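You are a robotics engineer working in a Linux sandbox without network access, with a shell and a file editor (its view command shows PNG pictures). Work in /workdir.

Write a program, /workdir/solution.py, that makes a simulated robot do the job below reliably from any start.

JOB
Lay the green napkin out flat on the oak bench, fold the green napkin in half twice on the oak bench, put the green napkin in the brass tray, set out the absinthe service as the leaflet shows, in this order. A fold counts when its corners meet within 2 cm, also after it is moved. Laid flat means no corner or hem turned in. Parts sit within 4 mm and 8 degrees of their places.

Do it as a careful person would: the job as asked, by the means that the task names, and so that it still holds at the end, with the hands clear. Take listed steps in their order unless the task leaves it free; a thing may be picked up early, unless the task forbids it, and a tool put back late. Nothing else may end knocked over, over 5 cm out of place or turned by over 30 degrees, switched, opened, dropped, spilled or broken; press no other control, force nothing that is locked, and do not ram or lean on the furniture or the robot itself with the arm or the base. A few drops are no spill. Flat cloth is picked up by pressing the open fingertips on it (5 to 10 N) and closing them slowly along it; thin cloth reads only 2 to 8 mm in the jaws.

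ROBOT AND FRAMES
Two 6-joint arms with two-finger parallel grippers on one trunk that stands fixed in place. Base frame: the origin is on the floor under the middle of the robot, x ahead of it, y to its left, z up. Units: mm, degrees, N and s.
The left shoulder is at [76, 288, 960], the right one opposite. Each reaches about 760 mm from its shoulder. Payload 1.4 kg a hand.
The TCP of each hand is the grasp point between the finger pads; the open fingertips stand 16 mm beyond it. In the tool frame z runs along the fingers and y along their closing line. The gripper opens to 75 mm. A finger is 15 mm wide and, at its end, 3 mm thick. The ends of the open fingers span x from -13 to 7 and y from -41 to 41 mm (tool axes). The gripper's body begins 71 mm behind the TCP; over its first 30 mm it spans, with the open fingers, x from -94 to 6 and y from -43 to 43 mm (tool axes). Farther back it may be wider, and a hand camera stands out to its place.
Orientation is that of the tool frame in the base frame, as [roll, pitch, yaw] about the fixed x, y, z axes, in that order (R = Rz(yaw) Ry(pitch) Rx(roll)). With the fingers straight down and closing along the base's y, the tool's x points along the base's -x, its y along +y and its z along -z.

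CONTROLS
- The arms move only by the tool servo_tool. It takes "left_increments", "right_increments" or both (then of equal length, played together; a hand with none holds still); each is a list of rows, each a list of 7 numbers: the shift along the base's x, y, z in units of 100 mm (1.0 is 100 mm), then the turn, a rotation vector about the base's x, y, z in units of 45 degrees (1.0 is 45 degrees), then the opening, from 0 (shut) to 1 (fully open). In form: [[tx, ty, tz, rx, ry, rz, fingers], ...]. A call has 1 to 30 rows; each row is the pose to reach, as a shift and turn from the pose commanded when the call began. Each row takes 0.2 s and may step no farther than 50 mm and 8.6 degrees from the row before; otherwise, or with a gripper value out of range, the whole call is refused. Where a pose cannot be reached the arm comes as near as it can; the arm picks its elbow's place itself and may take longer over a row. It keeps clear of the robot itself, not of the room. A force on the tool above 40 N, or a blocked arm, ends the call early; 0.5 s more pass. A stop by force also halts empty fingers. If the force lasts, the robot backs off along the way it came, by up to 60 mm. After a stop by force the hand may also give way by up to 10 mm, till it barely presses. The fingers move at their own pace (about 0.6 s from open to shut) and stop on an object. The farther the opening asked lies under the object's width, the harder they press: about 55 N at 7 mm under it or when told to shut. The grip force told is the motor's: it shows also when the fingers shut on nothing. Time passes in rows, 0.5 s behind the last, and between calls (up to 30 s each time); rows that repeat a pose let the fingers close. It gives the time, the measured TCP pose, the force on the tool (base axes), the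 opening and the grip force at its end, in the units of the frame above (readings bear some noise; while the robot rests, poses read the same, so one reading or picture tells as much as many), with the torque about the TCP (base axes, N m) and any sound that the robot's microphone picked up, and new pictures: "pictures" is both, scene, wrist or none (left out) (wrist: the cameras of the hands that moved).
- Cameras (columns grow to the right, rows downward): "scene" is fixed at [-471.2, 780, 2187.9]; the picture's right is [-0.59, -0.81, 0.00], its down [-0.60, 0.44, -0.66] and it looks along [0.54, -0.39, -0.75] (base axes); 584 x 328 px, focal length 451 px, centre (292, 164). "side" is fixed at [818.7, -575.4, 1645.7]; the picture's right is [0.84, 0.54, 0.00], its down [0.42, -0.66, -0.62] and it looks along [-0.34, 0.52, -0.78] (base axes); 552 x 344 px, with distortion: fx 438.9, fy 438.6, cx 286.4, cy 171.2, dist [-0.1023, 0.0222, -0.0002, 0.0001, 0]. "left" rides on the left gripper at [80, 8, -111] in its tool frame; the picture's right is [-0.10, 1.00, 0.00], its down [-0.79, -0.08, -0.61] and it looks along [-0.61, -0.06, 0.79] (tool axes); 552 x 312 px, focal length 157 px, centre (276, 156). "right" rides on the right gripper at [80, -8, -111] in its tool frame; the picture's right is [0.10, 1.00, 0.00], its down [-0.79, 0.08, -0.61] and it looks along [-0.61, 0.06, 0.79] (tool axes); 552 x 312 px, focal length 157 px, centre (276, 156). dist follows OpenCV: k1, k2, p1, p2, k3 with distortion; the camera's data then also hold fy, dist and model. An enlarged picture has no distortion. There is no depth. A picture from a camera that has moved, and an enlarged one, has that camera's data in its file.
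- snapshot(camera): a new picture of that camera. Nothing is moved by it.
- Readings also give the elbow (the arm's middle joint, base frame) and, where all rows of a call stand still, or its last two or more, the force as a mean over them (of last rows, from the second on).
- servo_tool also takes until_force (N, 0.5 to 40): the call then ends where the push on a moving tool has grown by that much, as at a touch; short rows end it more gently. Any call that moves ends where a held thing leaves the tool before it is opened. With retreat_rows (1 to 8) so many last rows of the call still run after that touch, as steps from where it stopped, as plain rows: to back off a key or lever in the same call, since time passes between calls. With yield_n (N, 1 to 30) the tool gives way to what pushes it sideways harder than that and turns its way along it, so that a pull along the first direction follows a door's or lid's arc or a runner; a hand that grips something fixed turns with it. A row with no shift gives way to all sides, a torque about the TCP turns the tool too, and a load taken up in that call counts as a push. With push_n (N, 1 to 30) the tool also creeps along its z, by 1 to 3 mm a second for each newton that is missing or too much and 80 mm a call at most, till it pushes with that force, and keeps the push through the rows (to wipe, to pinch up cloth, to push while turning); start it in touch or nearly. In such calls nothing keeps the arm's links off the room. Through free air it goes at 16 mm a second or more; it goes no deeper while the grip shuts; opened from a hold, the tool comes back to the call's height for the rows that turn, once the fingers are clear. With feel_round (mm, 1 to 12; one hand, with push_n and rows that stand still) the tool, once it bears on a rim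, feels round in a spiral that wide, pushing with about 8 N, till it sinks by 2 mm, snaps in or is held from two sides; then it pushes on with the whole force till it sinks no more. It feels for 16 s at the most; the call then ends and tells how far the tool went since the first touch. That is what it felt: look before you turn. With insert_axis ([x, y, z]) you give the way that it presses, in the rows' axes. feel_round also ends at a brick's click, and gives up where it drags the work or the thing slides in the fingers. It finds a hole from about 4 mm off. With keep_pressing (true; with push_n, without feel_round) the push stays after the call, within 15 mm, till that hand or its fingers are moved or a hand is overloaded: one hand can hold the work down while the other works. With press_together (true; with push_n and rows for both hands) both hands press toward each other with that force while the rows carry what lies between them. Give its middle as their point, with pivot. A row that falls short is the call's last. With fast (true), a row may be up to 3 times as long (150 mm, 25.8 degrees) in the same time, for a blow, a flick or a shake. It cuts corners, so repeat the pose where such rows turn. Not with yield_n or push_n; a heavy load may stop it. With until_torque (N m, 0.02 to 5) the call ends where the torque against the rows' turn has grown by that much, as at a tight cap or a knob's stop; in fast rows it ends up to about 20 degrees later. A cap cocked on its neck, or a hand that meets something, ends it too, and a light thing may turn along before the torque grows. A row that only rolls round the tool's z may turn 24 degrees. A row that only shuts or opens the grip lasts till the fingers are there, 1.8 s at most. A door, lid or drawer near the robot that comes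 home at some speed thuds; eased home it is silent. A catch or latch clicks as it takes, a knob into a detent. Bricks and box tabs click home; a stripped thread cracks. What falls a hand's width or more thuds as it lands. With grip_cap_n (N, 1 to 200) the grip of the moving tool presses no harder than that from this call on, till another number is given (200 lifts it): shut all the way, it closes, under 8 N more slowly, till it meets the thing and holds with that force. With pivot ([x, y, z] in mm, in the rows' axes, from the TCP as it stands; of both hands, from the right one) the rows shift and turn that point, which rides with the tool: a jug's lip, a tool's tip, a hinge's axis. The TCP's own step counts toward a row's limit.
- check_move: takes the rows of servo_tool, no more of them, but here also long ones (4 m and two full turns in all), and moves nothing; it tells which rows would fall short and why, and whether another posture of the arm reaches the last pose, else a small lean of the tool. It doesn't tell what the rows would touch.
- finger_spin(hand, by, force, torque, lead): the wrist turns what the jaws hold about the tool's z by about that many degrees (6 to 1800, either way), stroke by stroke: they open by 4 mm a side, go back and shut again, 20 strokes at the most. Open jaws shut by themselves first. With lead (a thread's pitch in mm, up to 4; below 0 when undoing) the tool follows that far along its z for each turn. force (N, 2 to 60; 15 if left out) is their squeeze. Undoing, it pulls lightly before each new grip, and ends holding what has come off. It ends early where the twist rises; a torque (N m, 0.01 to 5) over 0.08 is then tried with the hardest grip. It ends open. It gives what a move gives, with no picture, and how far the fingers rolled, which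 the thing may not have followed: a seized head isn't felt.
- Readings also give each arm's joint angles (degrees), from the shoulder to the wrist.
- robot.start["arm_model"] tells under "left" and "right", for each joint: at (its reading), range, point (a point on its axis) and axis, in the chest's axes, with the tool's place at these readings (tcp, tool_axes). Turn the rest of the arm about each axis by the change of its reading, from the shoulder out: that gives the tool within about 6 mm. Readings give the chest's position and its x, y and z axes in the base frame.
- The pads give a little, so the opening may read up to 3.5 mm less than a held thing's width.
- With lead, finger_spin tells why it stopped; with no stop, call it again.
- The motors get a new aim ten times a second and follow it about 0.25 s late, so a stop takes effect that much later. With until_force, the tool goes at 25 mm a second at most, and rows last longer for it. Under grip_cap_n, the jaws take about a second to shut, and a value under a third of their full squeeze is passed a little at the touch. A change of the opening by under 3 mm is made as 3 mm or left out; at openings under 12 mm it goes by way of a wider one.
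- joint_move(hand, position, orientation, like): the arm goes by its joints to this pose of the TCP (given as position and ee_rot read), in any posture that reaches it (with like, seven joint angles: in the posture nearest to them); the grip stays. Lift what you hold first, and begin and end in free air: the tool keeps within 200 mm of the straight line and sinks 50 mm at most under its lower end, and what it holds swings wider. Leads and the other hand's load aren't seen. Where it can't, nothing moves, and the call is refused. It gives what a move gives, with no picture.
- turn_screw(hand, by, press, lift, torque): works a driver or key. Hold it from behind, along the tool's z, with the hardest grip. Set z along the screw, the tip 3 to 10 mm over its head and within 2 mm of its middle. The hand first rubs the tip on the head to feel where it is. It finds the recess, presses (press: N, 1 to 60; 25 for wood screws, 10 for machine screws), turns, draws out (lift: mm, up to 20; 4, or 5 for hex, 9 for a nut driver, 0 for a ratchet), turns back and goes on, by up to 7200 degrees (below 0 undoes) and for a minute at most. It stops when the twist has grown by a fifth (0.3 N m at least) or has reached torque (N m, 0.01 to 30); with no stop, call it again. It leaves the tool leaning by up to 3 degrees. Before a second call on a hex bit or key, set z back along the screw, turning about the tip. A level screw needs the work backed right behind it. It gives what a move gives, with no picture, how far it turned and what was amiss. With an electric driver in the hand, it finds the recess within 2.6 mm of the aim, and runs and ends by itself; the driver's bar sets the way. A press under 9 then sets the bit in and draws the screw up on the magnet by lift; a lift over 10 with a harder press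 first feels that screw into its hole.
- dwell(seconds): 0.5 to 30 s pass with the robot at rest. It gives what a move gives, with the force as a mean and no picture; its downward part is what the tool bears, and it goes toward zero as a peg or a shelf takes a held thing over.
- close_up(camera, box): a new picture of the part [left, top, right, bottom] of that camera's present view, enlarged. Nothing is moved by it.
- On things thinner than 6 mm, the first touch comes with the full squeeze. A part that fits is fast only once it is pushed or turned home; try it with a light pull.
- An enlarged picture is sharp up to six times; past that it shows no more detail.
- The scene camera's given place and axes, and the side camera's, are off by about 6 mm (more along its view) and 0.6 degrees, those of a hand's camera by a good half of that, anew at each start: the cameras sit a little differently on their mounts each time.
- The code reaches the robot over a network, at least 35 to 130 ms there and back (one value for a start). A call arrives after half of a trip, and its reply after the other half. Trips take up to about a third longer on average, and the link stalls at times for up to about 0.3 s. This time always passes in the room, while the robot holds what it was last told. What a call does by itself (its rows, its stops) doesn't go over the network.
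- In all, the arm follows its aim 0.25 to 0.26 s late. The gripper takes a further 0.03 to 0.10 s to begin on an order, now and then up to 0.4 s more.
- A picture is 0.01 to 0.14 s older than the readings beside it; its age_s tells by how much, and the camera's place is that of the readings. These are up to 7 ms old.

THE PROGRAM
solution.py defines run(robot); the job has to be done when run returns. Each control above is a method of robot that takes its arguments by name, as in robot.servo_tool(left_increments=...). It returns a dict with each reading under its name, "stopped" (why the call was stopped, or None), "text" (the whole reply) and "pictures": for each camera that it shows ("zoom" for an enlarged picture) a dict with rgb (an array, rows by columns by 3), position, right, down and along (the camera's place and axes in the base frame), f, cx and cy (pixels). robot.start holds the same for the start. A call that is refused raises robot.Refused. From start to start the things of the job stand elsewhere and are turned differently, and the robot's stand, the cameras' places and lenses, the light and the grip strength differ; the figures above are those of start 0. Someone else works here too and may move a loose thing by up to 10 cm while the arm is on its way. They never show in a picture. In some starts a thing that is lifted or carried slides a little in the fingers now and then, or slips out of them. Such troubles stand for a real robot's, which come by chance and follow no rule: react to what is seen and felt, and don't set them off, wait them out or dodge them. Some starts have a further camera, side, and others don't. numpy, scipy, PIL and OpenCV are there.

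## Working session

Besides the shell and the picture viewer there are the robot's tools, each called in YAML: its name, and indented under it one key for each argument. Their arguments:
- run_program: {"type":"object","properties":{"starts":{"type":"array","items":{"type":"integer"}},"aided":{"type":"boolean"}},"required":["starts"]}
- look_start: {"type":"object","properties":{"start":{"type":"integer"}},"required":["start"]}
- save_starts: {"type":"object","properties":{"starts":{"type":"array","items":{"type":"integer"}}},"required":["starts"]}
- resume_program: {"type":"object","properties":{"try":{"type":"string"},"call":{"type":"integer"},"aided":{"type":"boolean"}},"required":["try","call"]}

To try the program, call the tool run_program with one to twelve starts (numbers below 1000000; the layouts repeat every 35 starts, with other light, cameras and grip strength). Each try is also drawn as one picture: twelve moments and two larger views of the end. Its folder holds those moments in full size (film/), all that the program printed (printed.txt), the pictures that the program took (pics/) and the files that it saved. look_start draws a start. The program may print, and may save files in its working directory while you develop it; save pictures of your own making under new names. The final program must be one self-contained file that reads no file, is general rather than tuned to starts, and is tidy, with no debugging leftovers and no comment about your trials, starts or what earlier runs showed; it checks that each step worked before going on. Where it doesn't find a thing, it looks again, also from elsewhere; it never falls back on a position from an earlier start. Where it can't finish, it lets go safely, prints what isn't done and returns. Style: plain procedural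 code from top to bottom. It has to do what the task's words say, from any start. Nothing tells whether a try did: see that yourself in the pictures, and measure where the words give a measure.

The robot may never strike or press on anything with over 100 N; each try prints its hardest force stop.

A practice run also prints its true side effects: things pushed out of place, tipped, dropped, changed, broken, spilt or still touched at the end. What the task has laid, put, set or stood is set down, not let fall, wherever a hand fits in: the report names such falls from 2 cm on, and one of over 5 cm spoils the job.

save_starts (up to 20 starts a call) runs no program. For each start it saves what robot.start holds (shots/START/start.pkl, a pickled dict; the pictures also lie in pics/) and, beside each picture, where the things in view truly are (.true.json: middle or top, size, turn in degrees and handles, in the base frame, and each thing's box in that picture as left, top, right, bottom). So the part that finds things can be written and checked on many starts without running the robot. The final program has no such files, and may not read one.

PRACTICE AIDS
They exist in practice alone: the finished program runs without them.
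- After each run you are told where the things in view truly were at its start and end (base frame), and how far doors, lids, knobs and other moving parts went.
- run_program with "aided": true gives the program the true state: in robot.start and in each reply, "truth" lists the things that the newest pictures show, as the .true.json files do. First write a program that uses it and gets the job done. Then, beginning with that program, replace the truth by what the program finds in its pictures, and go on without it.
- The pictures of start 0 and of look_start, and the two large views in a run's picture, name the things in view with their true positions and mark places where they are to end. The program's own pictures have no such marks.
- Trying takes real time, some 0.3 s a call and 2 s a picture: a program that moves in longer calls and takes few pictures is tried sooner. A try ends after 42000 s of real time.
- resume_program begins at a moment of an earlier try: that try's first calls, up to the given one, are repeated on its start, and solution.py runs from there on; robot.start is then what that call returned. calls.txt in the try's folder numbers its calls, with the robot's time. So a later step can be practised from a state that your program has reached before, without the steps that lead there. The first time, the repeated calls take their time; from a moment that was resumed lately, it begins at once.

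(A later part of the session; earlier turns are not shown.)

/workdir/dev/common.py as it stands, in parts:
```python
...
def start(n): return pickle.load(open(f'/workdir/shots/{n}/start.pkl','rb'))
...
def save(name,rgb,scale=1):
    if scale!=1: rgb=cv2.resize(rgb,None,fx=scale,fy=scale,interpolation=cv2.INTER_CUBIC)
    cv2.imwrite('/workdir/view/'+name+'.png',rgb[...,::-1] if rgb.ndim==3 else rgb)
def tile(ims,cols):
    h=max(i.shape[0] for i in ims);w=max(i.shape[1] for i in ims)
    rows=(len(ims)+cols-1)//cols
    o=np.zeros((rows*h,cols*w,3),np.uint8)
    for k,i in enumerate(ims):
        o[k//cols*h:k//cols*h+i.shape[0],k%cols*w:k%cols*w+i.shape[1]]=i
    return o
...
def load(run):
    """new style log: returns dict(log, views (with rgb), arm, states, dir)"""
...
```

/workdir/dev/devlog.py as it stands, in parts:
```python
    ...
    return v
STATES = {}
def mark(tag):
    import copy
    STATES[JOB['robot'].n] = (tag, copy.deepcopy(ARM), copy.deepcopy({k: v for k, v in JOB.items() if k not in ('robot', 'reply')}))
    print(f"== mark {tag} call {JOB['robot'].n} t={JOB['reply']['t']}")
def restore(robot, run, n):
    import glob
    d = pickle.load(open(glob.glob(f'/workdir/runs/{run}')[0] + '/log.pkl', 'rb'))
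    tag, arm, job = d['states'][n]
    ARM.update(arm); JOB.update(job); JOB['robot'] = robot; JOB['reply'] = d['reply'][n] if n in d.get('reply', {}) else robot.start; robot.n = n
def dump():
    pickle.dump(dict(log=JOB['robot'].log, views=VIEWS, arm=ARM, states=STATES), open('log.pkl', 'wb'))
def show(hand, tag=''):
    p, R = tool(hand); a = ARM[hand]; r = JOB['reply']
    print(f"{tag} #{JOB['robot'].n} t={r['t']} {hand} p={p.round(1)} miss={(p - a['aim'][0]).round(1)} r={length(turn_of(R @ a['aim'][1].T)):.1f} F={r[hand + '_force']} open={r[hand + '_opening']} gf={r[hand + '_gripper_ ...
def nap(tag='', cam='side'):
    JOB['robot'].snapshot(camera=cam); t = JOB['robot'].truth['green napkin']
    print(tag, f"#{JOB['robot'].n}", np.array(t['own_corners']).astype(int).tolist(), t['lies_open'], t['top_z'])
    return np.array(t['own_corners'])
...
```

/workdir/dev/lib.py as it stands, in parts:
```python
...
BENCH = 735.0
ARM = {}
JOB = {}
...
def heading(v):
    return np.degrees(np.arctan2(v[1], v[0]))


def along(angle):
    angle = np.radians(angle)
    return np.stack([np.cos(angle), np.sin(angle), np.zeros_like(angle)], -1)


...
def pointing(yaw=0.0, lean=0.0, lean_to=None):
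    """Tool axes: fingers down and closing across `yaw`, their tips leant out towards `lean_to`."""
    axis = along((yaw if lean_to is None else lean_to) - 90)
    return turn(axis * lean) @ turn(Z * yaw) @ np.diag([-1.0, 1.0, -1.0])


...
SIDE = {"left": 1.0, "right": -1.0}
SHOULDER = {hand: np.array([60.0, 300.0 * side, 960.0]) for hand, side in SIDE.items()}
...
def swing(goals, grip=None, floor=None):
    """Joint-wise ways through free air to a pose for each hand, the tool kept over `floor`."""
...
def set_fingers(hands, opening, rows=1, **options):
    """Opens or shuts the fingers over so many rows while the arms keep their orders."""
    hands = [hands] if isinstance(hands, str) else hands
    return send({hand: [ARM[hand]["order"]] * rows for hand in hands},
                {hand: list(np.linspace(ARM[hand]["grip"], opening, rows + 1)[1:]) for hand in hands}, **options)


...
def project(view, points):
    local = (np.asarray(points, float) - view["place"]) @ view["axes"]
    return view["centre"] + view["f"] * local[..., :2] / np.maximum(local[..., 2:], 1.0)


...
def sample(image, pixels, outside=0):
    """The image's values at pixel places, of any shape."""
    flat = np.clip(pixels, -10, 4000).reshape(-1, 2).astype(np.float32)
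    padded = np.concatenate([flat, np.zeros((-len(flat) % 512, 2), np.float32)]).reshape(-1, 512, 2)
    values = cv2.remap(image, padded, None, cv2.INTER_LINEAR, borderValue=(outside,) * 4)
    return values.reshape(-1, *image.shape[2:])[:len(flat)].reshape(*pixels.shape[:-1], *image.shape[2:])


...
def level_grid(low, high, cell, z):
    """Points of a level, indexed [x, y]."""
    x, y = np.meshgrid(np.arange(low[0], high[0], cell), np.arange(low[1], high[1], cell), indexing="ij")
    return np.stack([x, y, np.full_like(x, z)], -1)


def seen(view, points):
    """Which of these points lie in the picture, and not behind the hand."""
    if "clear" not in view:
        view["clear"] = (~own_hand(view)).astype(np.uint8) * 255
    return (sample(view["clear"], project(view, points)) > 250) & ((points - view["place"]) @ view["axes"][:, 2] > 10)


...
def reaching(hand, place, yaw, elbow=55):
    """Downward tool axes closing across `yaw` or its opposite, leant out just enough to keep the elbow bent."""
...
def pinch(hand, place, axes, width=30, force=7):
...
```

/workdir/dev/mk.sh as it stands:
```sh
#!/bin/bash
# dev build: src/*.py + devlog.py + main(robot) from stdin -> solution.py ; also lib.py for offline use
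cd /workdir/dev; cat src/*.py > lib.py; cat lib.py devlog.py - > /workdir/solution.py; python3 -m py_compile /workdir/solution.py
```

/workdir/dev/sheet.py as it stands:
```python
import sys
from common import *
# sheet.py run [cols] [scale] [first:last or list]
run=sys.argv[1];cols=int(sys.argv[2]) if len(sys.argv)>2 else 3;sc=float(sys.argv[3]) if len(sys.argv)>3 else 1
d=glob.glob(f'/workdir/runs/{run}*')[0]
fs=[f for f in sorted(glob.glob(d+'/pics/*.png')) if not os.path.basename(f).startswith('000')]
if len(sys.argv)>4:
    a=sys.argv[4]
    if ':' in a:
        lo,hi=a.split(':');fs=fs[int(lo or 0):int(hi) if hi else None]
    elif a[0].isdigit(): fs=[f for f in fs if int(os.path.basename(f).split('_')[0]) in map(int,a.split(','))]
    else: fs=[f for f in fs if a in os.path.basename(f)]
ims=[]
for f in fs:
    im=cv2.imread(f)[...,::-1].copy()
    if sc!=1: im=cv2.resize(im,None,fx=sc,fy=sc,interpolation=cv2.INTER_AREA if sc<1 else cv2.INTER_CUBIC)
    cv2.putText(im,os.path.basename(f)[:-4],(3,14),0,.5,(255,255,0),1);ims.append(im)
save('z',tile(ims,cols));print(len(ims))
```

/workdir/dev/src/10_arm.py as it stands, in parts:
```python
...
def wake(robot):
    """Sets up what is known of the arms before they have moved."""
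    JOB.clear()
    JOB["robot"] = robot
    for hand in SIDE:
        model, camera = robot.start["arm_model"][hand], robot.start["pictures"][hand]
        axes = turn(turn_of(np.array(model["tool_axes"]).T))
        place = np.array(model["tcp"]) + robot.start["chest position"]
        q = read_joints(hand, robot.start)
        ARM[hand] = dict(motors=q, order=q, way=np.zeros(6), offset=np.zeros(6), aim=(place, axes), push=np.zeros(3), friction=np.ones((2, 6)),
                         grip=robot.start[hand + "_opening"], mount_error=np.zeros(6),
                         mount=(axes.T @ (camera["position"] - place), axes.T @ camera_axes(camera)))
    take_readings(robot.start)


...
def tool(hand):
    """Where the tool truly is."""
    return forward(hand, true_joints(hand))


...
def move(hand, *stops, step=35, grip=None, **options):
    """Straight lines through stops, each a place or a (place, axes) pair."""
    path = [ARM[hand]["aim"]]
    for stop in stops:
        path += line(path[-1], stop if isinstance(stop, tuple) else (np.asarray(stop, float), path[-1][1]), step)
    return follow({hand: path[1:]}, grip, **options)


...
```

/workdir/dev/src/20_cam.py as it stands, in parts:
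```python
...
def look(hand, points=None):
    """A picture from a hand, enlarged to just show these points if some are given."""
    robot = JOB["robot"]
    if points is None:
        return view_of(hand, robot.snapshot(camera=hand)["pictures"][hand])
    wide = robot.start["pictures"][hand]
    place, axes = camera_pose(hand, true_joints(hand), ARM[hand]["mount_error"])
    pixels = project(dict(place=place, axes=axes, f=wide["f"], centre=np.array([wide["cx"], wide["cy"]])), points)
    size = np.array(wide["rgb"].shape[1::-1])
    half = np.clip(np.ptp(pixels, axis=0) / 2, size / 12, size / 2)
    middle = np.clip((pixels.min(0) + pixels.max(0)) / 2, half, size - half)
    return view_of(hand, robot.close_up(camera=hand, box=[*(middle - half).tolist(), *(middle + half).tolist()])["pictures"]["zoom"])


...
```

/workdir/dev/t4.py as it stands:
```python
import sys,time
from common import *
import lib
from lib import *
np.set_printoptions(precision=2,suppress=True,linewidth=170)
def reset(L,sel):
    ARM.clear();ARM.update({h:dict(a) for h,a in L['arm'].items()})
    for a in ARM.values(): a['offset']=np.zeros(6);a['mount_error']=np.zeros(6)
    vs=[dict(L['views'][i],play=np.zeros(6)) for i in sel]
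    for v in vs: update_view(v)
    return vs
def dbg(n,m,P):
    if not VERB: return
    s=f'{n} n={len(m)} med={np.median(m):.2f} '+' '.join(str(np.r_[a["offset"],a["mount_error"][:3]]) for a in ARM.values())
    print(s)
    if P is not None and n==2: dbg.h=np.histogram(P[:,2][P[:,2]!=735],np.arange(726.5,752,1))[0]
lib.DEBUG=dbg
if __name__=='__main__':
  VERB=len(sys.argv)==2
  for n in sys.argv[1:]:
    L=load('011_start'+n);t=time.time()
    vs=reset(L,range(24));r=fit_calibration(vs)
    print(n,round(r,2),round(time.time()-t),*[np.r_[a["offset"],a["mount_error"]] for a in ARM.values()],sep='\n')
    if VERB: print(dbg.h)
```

View /workdir/view/z.png

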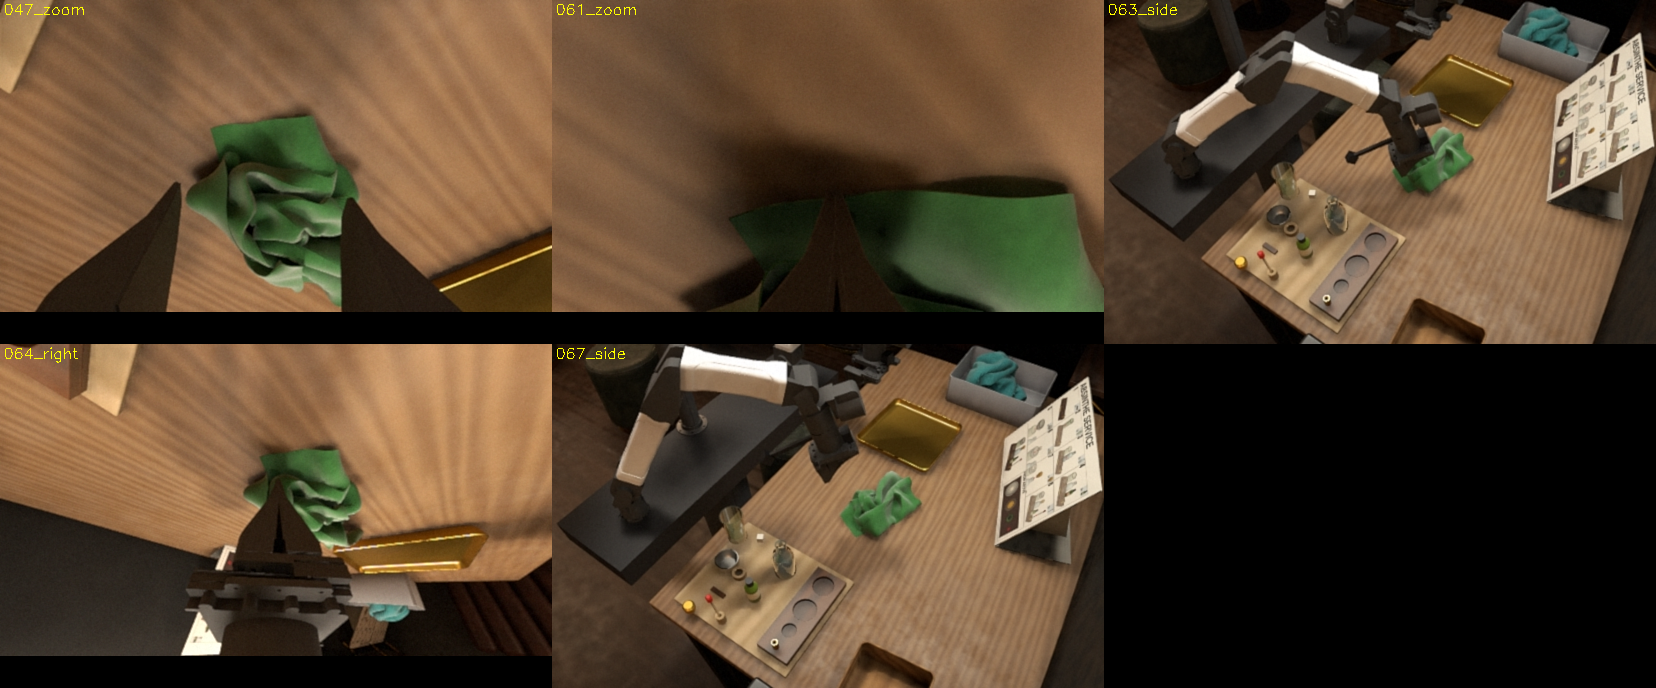

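```bash
cd /workdir/dev; python3 - <<'E'
s=open('src/20_cam.py').read()
s=s.replace('''    wide = robot.start["pictures"][hand]
''','''    f, size = ARM[hand]["lens"]
''').replace('''f=wide["f"], centre=np.array([wide["cx"], wide["cy"]])), points)
    size = np.array(wide["rgb"].shape[1::-1])
''','''f=f, centre=size / 2), points)
''')
open('src/20_cam.py','w').write(s)
s=open('src/10_arm.py').read()
s=s.replace('mount_error=np.zeros(6),\n','mount_error=np.zeros(6), lens=(camera["f"], np.array(camera["rgb"].shape[1::-1])),\n')
open('src/10_arm.py','w').write(s)
s=open('devlog.py').read()
s=s.replace("robot.n = n\n","robot.n = n\n    for a in ARM.values(): a.setdefault('lens', (156.8, np.array([552, 312])))\n")
s=s.replace("print(f\"== mark {tag} call {JOB['robot'].n} t={JOB['reply']['t']}\")","print(f\"== mark {tag} call {JOB['robot'].n} t={JOB['reply'].get('t')} real {time.time() - T0:.0f}\")").replace("STATES = {}","STATES = {}; T0 = time.time()")
open('devlog.py','w').write(s)
E
./mk.sh <<'E'
def main(robot):
    restore(robot,'015_start0',37)
    h='right'
    p=np.array([483,24,735.])
    A=reaching(h,p,57)
    pinch(h,p,A);look(h,p+np.array([[40,40,0],[-40,-40,0],[40,-40,0],[-40,40,0]]))
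    mark('pinched')
    move(h,tool(h)[0]+40*Z);nap();show(h);look(h)
    move(h,np.array([420,-20,930]));nap();show(h)
    mark('lifted')
E
```

```text
(no output)
```

resume_program:
  try: "015_start0"
  call: 37
  aided: true

```text
start 0: the program ran to its end; ended at 108 s after 12 calls; force stops 0; side effects: guest napkin is still touched; picture: runs/017_start0/film.png
truly, at the start (base frame, mm): green napkin middle [499.0, 104.0, 758.0], its own corners [[436.0, 115.0, 736.0], [488.0, -4.0, 736.0], [492.0, 109.0, 806.0], [510.0, 226.0, 736.0]], 18% lying open; oak bench top [587.0, 220.0, 735.0], turned -90.0 degrees; linen tray top [439.0, 413.0, 739.0], turned -93.0 degrees; walnut serving plank middle [515.0, -259.0, 766.0], turned -91.0 degrees; reservoir glass middle [247.0, -173.0, 789.0], turned 176.0 degrees; small carafe middle [411.0, -188.0, 800.0], turned -63.0 degrees; absinthe miniature middle [394.0, -285.0, 784.0], turned -148.0 degrees; dripper bowl middle [282.0, -248.0, 756.0], turned -173.0 degrees; absinthe sugar cube middle [304.0, -149.0, 752.0], turned -151.0 degrees; carafe stopper middle [294.0, -391.0, 759.0], turned 71.0 degrees; stirrer middle [369.0, -371.0, 803.0], turned -91.0 degrees; absinthe board middle [401.0, -258.0, 753.0], turned -91.0 degrees; brass tray middle [439.0, 413.0, 746.0], turned -93.0 degrees
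truly, at the end (base frame, mm): green napkin middle [436.0, 21.0, 820.0], its own corners [[414.0, -6.0, 740.0], [379.0, -52.0, 783.0], [450.0, 91.0, 763.0], [470.0, 137.0, 736.0]], 15% lying open; oak bench top [587.0, 220.0, 735.0], turned -90.0 degrees; linen tray top [439.0, 413.0, 739.0], turned -93.0 degrees; walnut serving plank middle [515.0, -259.0, 766.0], turned -91.0 degrees; reservoir glass middle [247.0, -173.0, 789.0], turned 176.0 degrees; small carafe middle [411.0, -188.0, 800.0], turned -63.0 degrees; absinthe miniature middle [394.0, -285.0, 784.0], turned -148.0 degrees; dripper bowl middle [282.0, -248.0, 756.0], turned -173.0 degrees; absinthe sugar cube middle [304.0, -149.0, 752.0], turned -151.0 degrees; carafe stopper middle [294.0, -391.0, 759.0], turned 71.0 degrees; stirrer middle [369.0, -371.0, 803.0], turned -91.0 degrees; brass tray middle [439.0, 413.0, 746.0], turned -93.0 degrees; absinthe board middle [401.0, -258.0, 753.0], turned -91.0 degrees
pressed #41 t=92.7 right p=[477.8  18.9 755.6] miss=[-0.3 -0.4  2.4] r=0.3 F=[-0.5, -0.1, 11.4] open=30.1 gf=0.0
shut #42 t=100.9 right p=[473.9  22.3 754.1] miss=[-4.2  2.9  0.8] r=1.9 F=[-2.0, 0.3, 11.8] open=0.7 gf=29.3
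== mark pinched call 44 t=102.6 real 65
 #46 [[434, 113, 736], [496, -10, 736], [541, 191, 743], [510, 226, 736]] 0.21 812.0
 #46 t=104.9 right p=[480.3  20.  794.8] miss=[ 0.4 -0.  -0.7] r=0.1 F=[0.0, 0.8, -0.6] open=0.7 gf=28.3
 #49 [[414, -6, 740], [379, -52, 783], [450, 91, 763], [470, 137, 736]] 0.15 947.0
 #49 t=107.6 right p=[420.5 -20.8 928.9] miss=[ 0.5 -0.8 -1.1] r=0.2 F=[2.8, 1.6, -0.3] open=0.7 gf=28.7
== mark lifted call 49 t=107.6 real 83
```

```bash
cd /workdir/dev; ls ../runs/017*/pics | grep png; python3 sheet.py 017 2 1 -4:
```

```text
055_zoom.png
057_side.png
058_right.png
061_side.png
4
```

View /workdir/view/z.png

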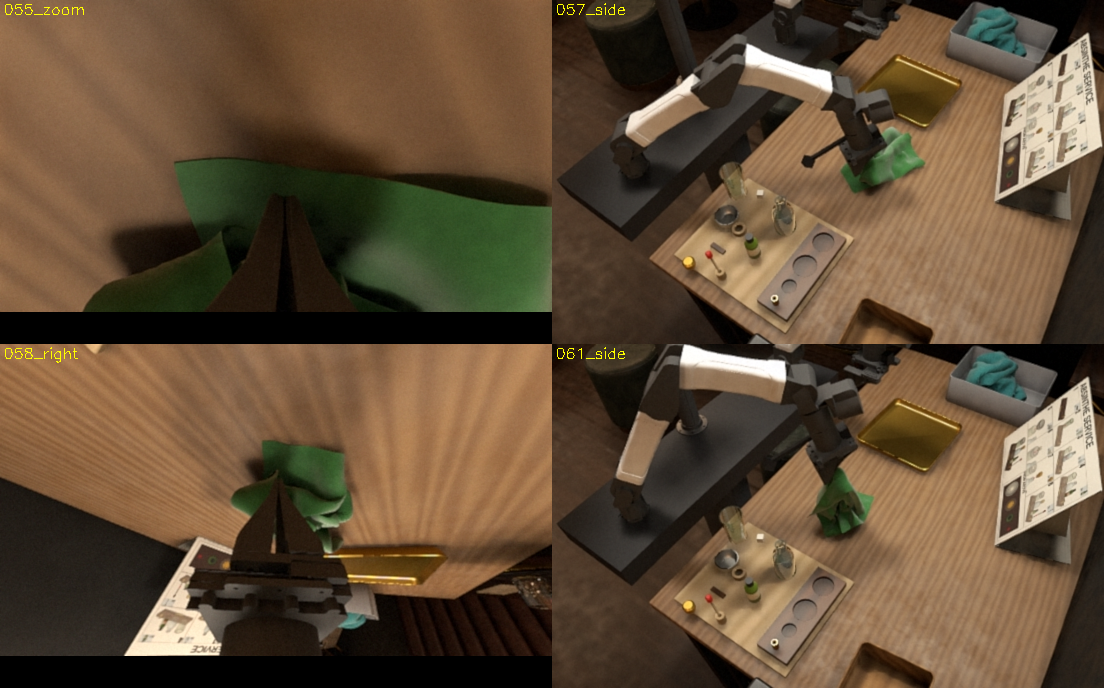

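```bash
cd /workdir/dev; ./mk.sh <<'E'
def main(robot):
    restore(robot,'017_start0',49)
    def out(h,p,lean): return (np.array(p,float),pointing(heading(np.array(p)-SHOULDER[h]),lean))
    swing({'right':out('right',[420,0,1170],65),'left':out('left',[290,150,900],55)})
    robot.dwell(seconds=1);c=nap();look('left')
    k=c[:,2].argmin();tip=c[k]
    p,A=out('left',tip+22*Z,60);d=along(heading(tip-SHOULDER['left']))
    swing({'left':(p-70*d,A)});look('left')
    move('left',p+5*d,step=20);set_fingers('left',0,rows=3);show('left');look('left')
    mark('two')
    set_fingers('right',60,rows=2)
    move('right',ARM['right']['aim'][0]+[-80,-80,20])
    swing({'right':out('right',[270,-150,1000],55),'left':out('left',[420,40,1240],70)})
    robot.dwell(seconds=1);c=nap();show('left');look('right')
    mark('hung')
E
```

```text
(no output)
```

resume_program:
  try: "017_start0"
  call: 49
  aided: true

```text
start 0: the program ran to its end; ended at 130 s after 15 calls; force stops 0; side effects: guest napkin is still touched; picture: runs/018_start0/film.png
truly, at the start (base frame, mm): green napkin middle [499.0, 104.0, 758.0], its own corners [[436.0, 115.0, 736.0], [488.0, -4.0, 736.0], [492.0, 109.0, 806.0], [510.0, 226.0, 736.0]], 18% lying open; oak bench top [587.0, 220.0, 735.0], turned -90.0 degrees; linen tray top [439.0, 413.0, 739.0], turned -93.0 degrees; walnut serving plank middle [515.0, -259.0, 766.0], turned -91.0 degrees; reservoir glass middle [247.0, -173.0, 789.0], turned 176.0 degrees; small carafe middle [411.0, -188.0, 800.0], turned -63.0 degrees; absinthe miniature middle [394.0, -285.0, 784.0], turned -148.0 degrees; dripper bowl middle [282.0, -248.0, 756.0], turned -173.0 degrees; absinthe sugar cube middle [304.0,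 -149.0, 752.0], turned -151.0 degrees; carafe stopper middle [294.0, -391.0, 759.0], turned 71.0 degrees; stirrer middle [369.0, -371.0, 803.0], turned -91.0 degrees; absinthe board middle [401.0, -258.0, 753.0], turned -91.0 degrees; brass tray middle [439.0, 413.0, 746.0], turned -93.0 degrees
truly, at the end (base frame, mm): green napkin middle [451.0, 31.0, 1184.0], its own corners [[468.0, 33.0, 1011.0], [529.0, 31.0, 990.0], [455.0, 25.0, 1193.0], [415.0, 55.0, 1208.0]], 11% lying open; oak bench top [587.0, 220.0, 735.0], turned -90.0 degrees; linen tray top [439.0, 413.0, 739.0], turned -93.0 degrees; walnut serving plank middle [515.0, -259.0, 766.0], turned -91.0 degrees; reservoir glass middle [247.0, -173.0, 789.0], turned 176.0 degrees; small carafe middle [411.0, -188.0, 800.0], turned -63.0 degrees; absinthe miniature middle [394.0, -285.0, 784.0], turned -148.0 degrees; dripper bowl middle [282.0, -248.0, 756.0], turned -173.0 degrees; absinthe sugar cube middle [304.0, -149.0, 752.0], turned -151.0 degrees; carafe stopper middle [294.0, -391.0, 759.0], turned 71.0 degrees; stirrer middle [369.0, -371.0, 803.0], turned -91.0 degrees; absinthe board middle [401.0, -258.0, 753.0], turned -91.0 degrees
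 #52 [[433, 9, 912], [396, -23, 1029], [423, 78, 1025], [424, 47, 901]] 0.1 1204.0
 #57 t=120.7 left p=[428.7  43.9 923.1] miss=[ 0.6 -0.3  0.1] r=0.4 F=[-1.7, 0.0, 0.8] open=31.7 gf=55.1
== mark two call 58 t=120.7 real 133
 #63 [[469, 33, 1011], [529, 31, 990], [455, 25, 1193], [415, 55, 1208]] 0.11 1354.0
 #63 t=128.5 left p=[ 420.5   39.  1239.1] miss=[ 0.5 -1.  -0.9] r=0.4 F=[-0.7, 0.5, -2.1] open=31.7 gf=54.8
== mark hung call 64 t=128.5 real 163
```

```bash
cd /workdir/dev; python3 sheet.py 018 3 0.9
```

```text
7
```

View /workdir/view/z.png

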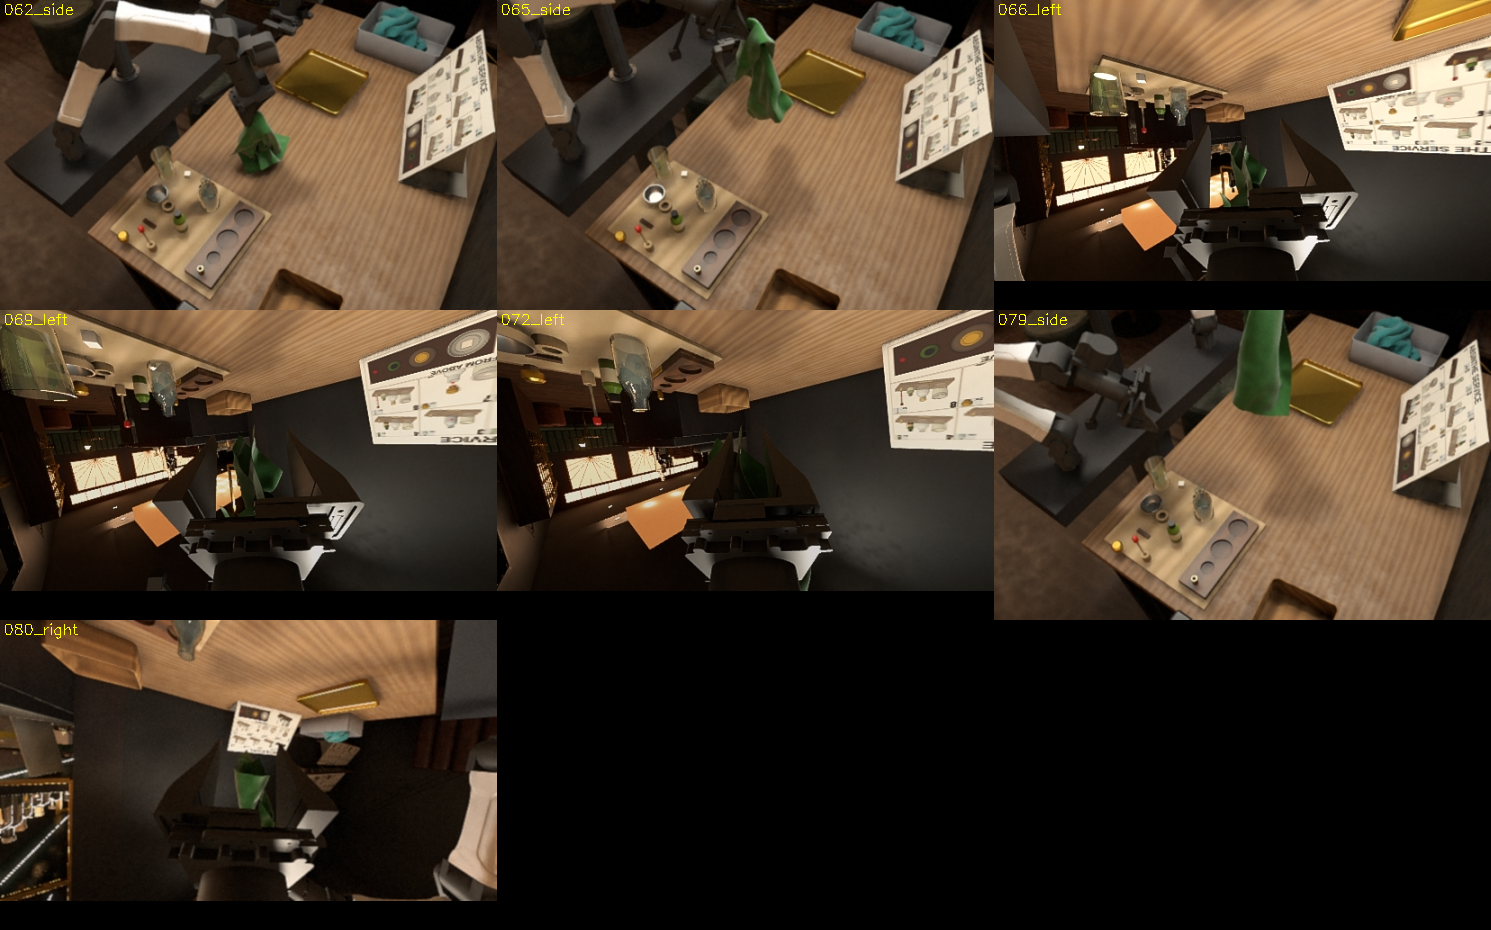

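```bash
cd /workdir/dev
cat >> devlog.py <<'E'
def out(h, p, lean, yaw=None):
    o = heading(np.array(p) - SHOULDER[h]); return (np.array(p, float), pointing(o if yaw is None else yaw, lean, o))
def top(h='left', box=((230, -120), (680, 260))):
    swing({h: (np.array([330, 130 * SIDE[h], 990.]), pointing(-15 * SIDE[h], -8))})
    return look(h)
E
./mk.sh <<'E'
def main(robot):
    restore(robot,'017_start0',49)
    h='right'
    swing({h:out(h,[270,40,1070],40)})
    move(h,out(h,[270,40,1010],35),out(h,[400,50,860],25),out(h,[540,60,775],35),step=22)
    nap()
    set_fingers(h,50,rows=2)
    move(h,out(h,[520,30,900],35));swing({h:out(h,[300,-330,950],0)})
    top();nap()
    mark('kite')
E
cat > ortho.py <<'E'
import sys
from t4 import *
# ortho.py run idx,idx,...  -> top-down pictures of logged views (robot at the bottom)
L=load(sys.argv[1]+'*');ARM.update(L['arm']);ims=[]
box=[float(x) for x in sys.argv[3].split(',')] if len(sys.argv)>3 else [170,-180,720,320,1.2]
g=level_grid(box[:2],box[2:4],box[4],BENCH)
idx=[int(i) for i in sys.argv[2].split(',')] if sys.argv[2]!='all' else range(len(L['views']))
for i in idx:
    v=L['views'][i];im=(sample(v['rgb'],project(v,g))*(seen(v,g)[...,None]*.6+.4)).astype(np.uint8)[::-1,::-1].copy()
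    cv2.putText(im,f"{i} {v['file']}",(3,14),0,.45,(255,255,0),1)
    for x in range(200,800,100): cv2.putText(im,str(x),(0,int((box[2]-x)/box[4])),0,.35,(255,255,255),1)
    for y in range(-400,600,100): cv2.putText(im,str(y),(int((box[3]-y)/box[4]),im.shape[0]-3),0,.35,(255,255,255),1)
    ims.append(im)
save('z',tile(ims,min(len(ims),4)));print(len(L['views']))
E
```

```text
(no output)
```

resume_program:
  try: "017_start0"
  call: 49
  aided: true

```text
start 0: the program ran to its end; ended at 128 s after 9 calls; force stops 0; side effects: none; picture: runs/019_start0/film.png
truly, at the start (base frame, mm): green napkin middle [499.0, 104.0, 758.0], its own corners [[436.0, 115.0, 736.0], [488.0, -4.0, 736.0], [492.0, 109.0, 806.0], [510.0, 226.0, 736.0]], 18% lying open; oak bench top [587.0, 220.0, 735.0], turned -90.0 degrees; linen tray top [439.0, 413.0, 739.0], turned -93.0 degrees; walnut serving plank middle [515.0, -259.0, 766.0], turned -91.0 degrees; reservoir glass middle [247.0, -173.0, 789.0], turned 176.0 degrees; small carafe middle [411.0, -188.0, 800.0], turned -63.0 degrees; absinthe miniature middle [394.0, -285.0, 784.0], turned -148.0 degrees; dripper bowl middle [282.0, -248.0, 756.0], turned -173.0 degrees; absinthe sugar cube middle [304.0, -149.0, 752.0], turned -151.0 degrees; carafe stopper middle [294.0, -391.0, 759.0], turned 71.0 degrees; stirrer middle [369.0, -371.0, 803.0], turned -91.0 degrees; absinthe board middle [401.0, -258.0, 753.0], turned -91.0 degrees; brass tray middle [439.0, 413.0, 746.0], turned -93.0 degrees
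truly, at the end (base frame, mm): green napkin middle [469.0, 68.0, 747.0], its own corners [[344.0, 17.0, 737.0], [437.0, 95.0, 759.0], [421.0, 133.0, 736.0], [305.0, 39.0, 736.0]], 24% lying open; oak bench top [587.0, 220.0, 735.0], turned -90.0 degrees; linen tray top [439.0, 413.0, 739.0], turned -93.0 degrees; walnut serving plank middle [515.0, -259.0, 766.0], turned -91.0 degrees; reservoir glass middle [247.0, -173.0, 789.0], turned 176.0 degrees; small carafe middle [411.0, -188.0, 800.0], turned -63.0 degrees; absinthe miniature middle [394.0, -285.0, 784.0], turned -148.0 degrees; dripper bowl middle [282.0, -248.0, 756.0], turned -173.0 degrees; absinthe sugar cube middle [304.0, -149.0, 752.0], turned -151.0 degrees; carafe stopper middle [294.0, -391.0, 759.0], turned 71.0 degrees; stirrer middle [369.0, -371.0, 803.0], turned -91.0 degrees; absinthe board middle [401.0, -258.0, 753.0], turned -91.0 degrees; brass tray middle [439.0, 413.0, 746.0], turned -93.0 degrees
 #52 [[343, 17, 739], [421, 93, 773], [421, 133, 736], [305, 39, 736]] 0.23 800.0
 #58 [[344, 17, 737], [437, 95, 759], [421, 133, 736], [305, 39, 736]] 0.24 771.0
== mark kite call 58 t=128.0 real 49
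```

```bash
cd /workdir/dev; python3 ortho.py 019 all
```

```text
1
```

View /workdir/view/z.png

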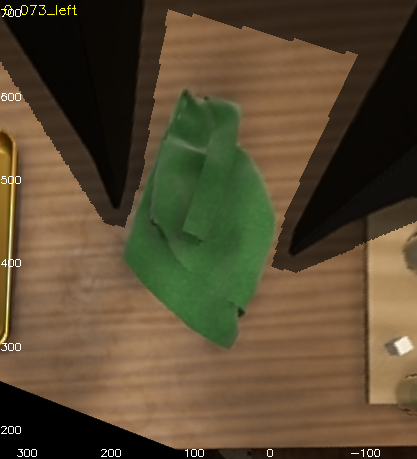

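```bash
cd /workdir && ls . dev dev/src runs && wc -l dev/src/* dev/*.py
```

```text
.:
__pycache__
dev
pics
runs
shots
solution.py
start0
view

dev:
ba.py
ba2.py
base.py
common.py
devlog.py
free.pkl
lib.py
mk.sh
ortho.py
sheet.py
src
t1.py
t2.py
t3.py
t4.py
t5.py
t6.py
t7.py
t8.py
t9.py
tr0.pkl
tr1.pkl
tr2.pkl

dev/src:
00_head.py
10_arm.py
20_cam.py
30_cloth.py

runs:
003_start0
004_start10
004_start12
004_start15
004_start27
004_start4
004_start9
005_start0
006_start0
007_start0
007_start1
007_start2
008_start41
008_start5
009_start0
010_start0
010_start39
010_start48
010_start60
010_start81
010_start94
011_start0
011_start39
011_start48
011_start60
012_start39
012_start48
013_start39
014_start39
015_start0
016_start0
017_start0
018_start0
019_start0
    64 dev/src/00_head.py
   265 dev/src/10_arm.py
   259 dev/src/20_cam.py
    31 dev/src/30_cloth.py
    83 dev/ba.py
    65 dev/ba2.py
   142 dev/base.py
    55 dev/common.py
    56 dev/devlog.py
   619 dev/lib.py
    14 dev/ortho.py
    18 dev/sheet.py
    22 dev/t1.py
    29 dev/t2.py
    51 dev/t3.py
    24 dev/t4.py
    38 dev/t5.py
    48 dev/t6.py
    27 dev/t7.py
    10 dev/t8.py
    25 dev/t9.py
  1945 total
```

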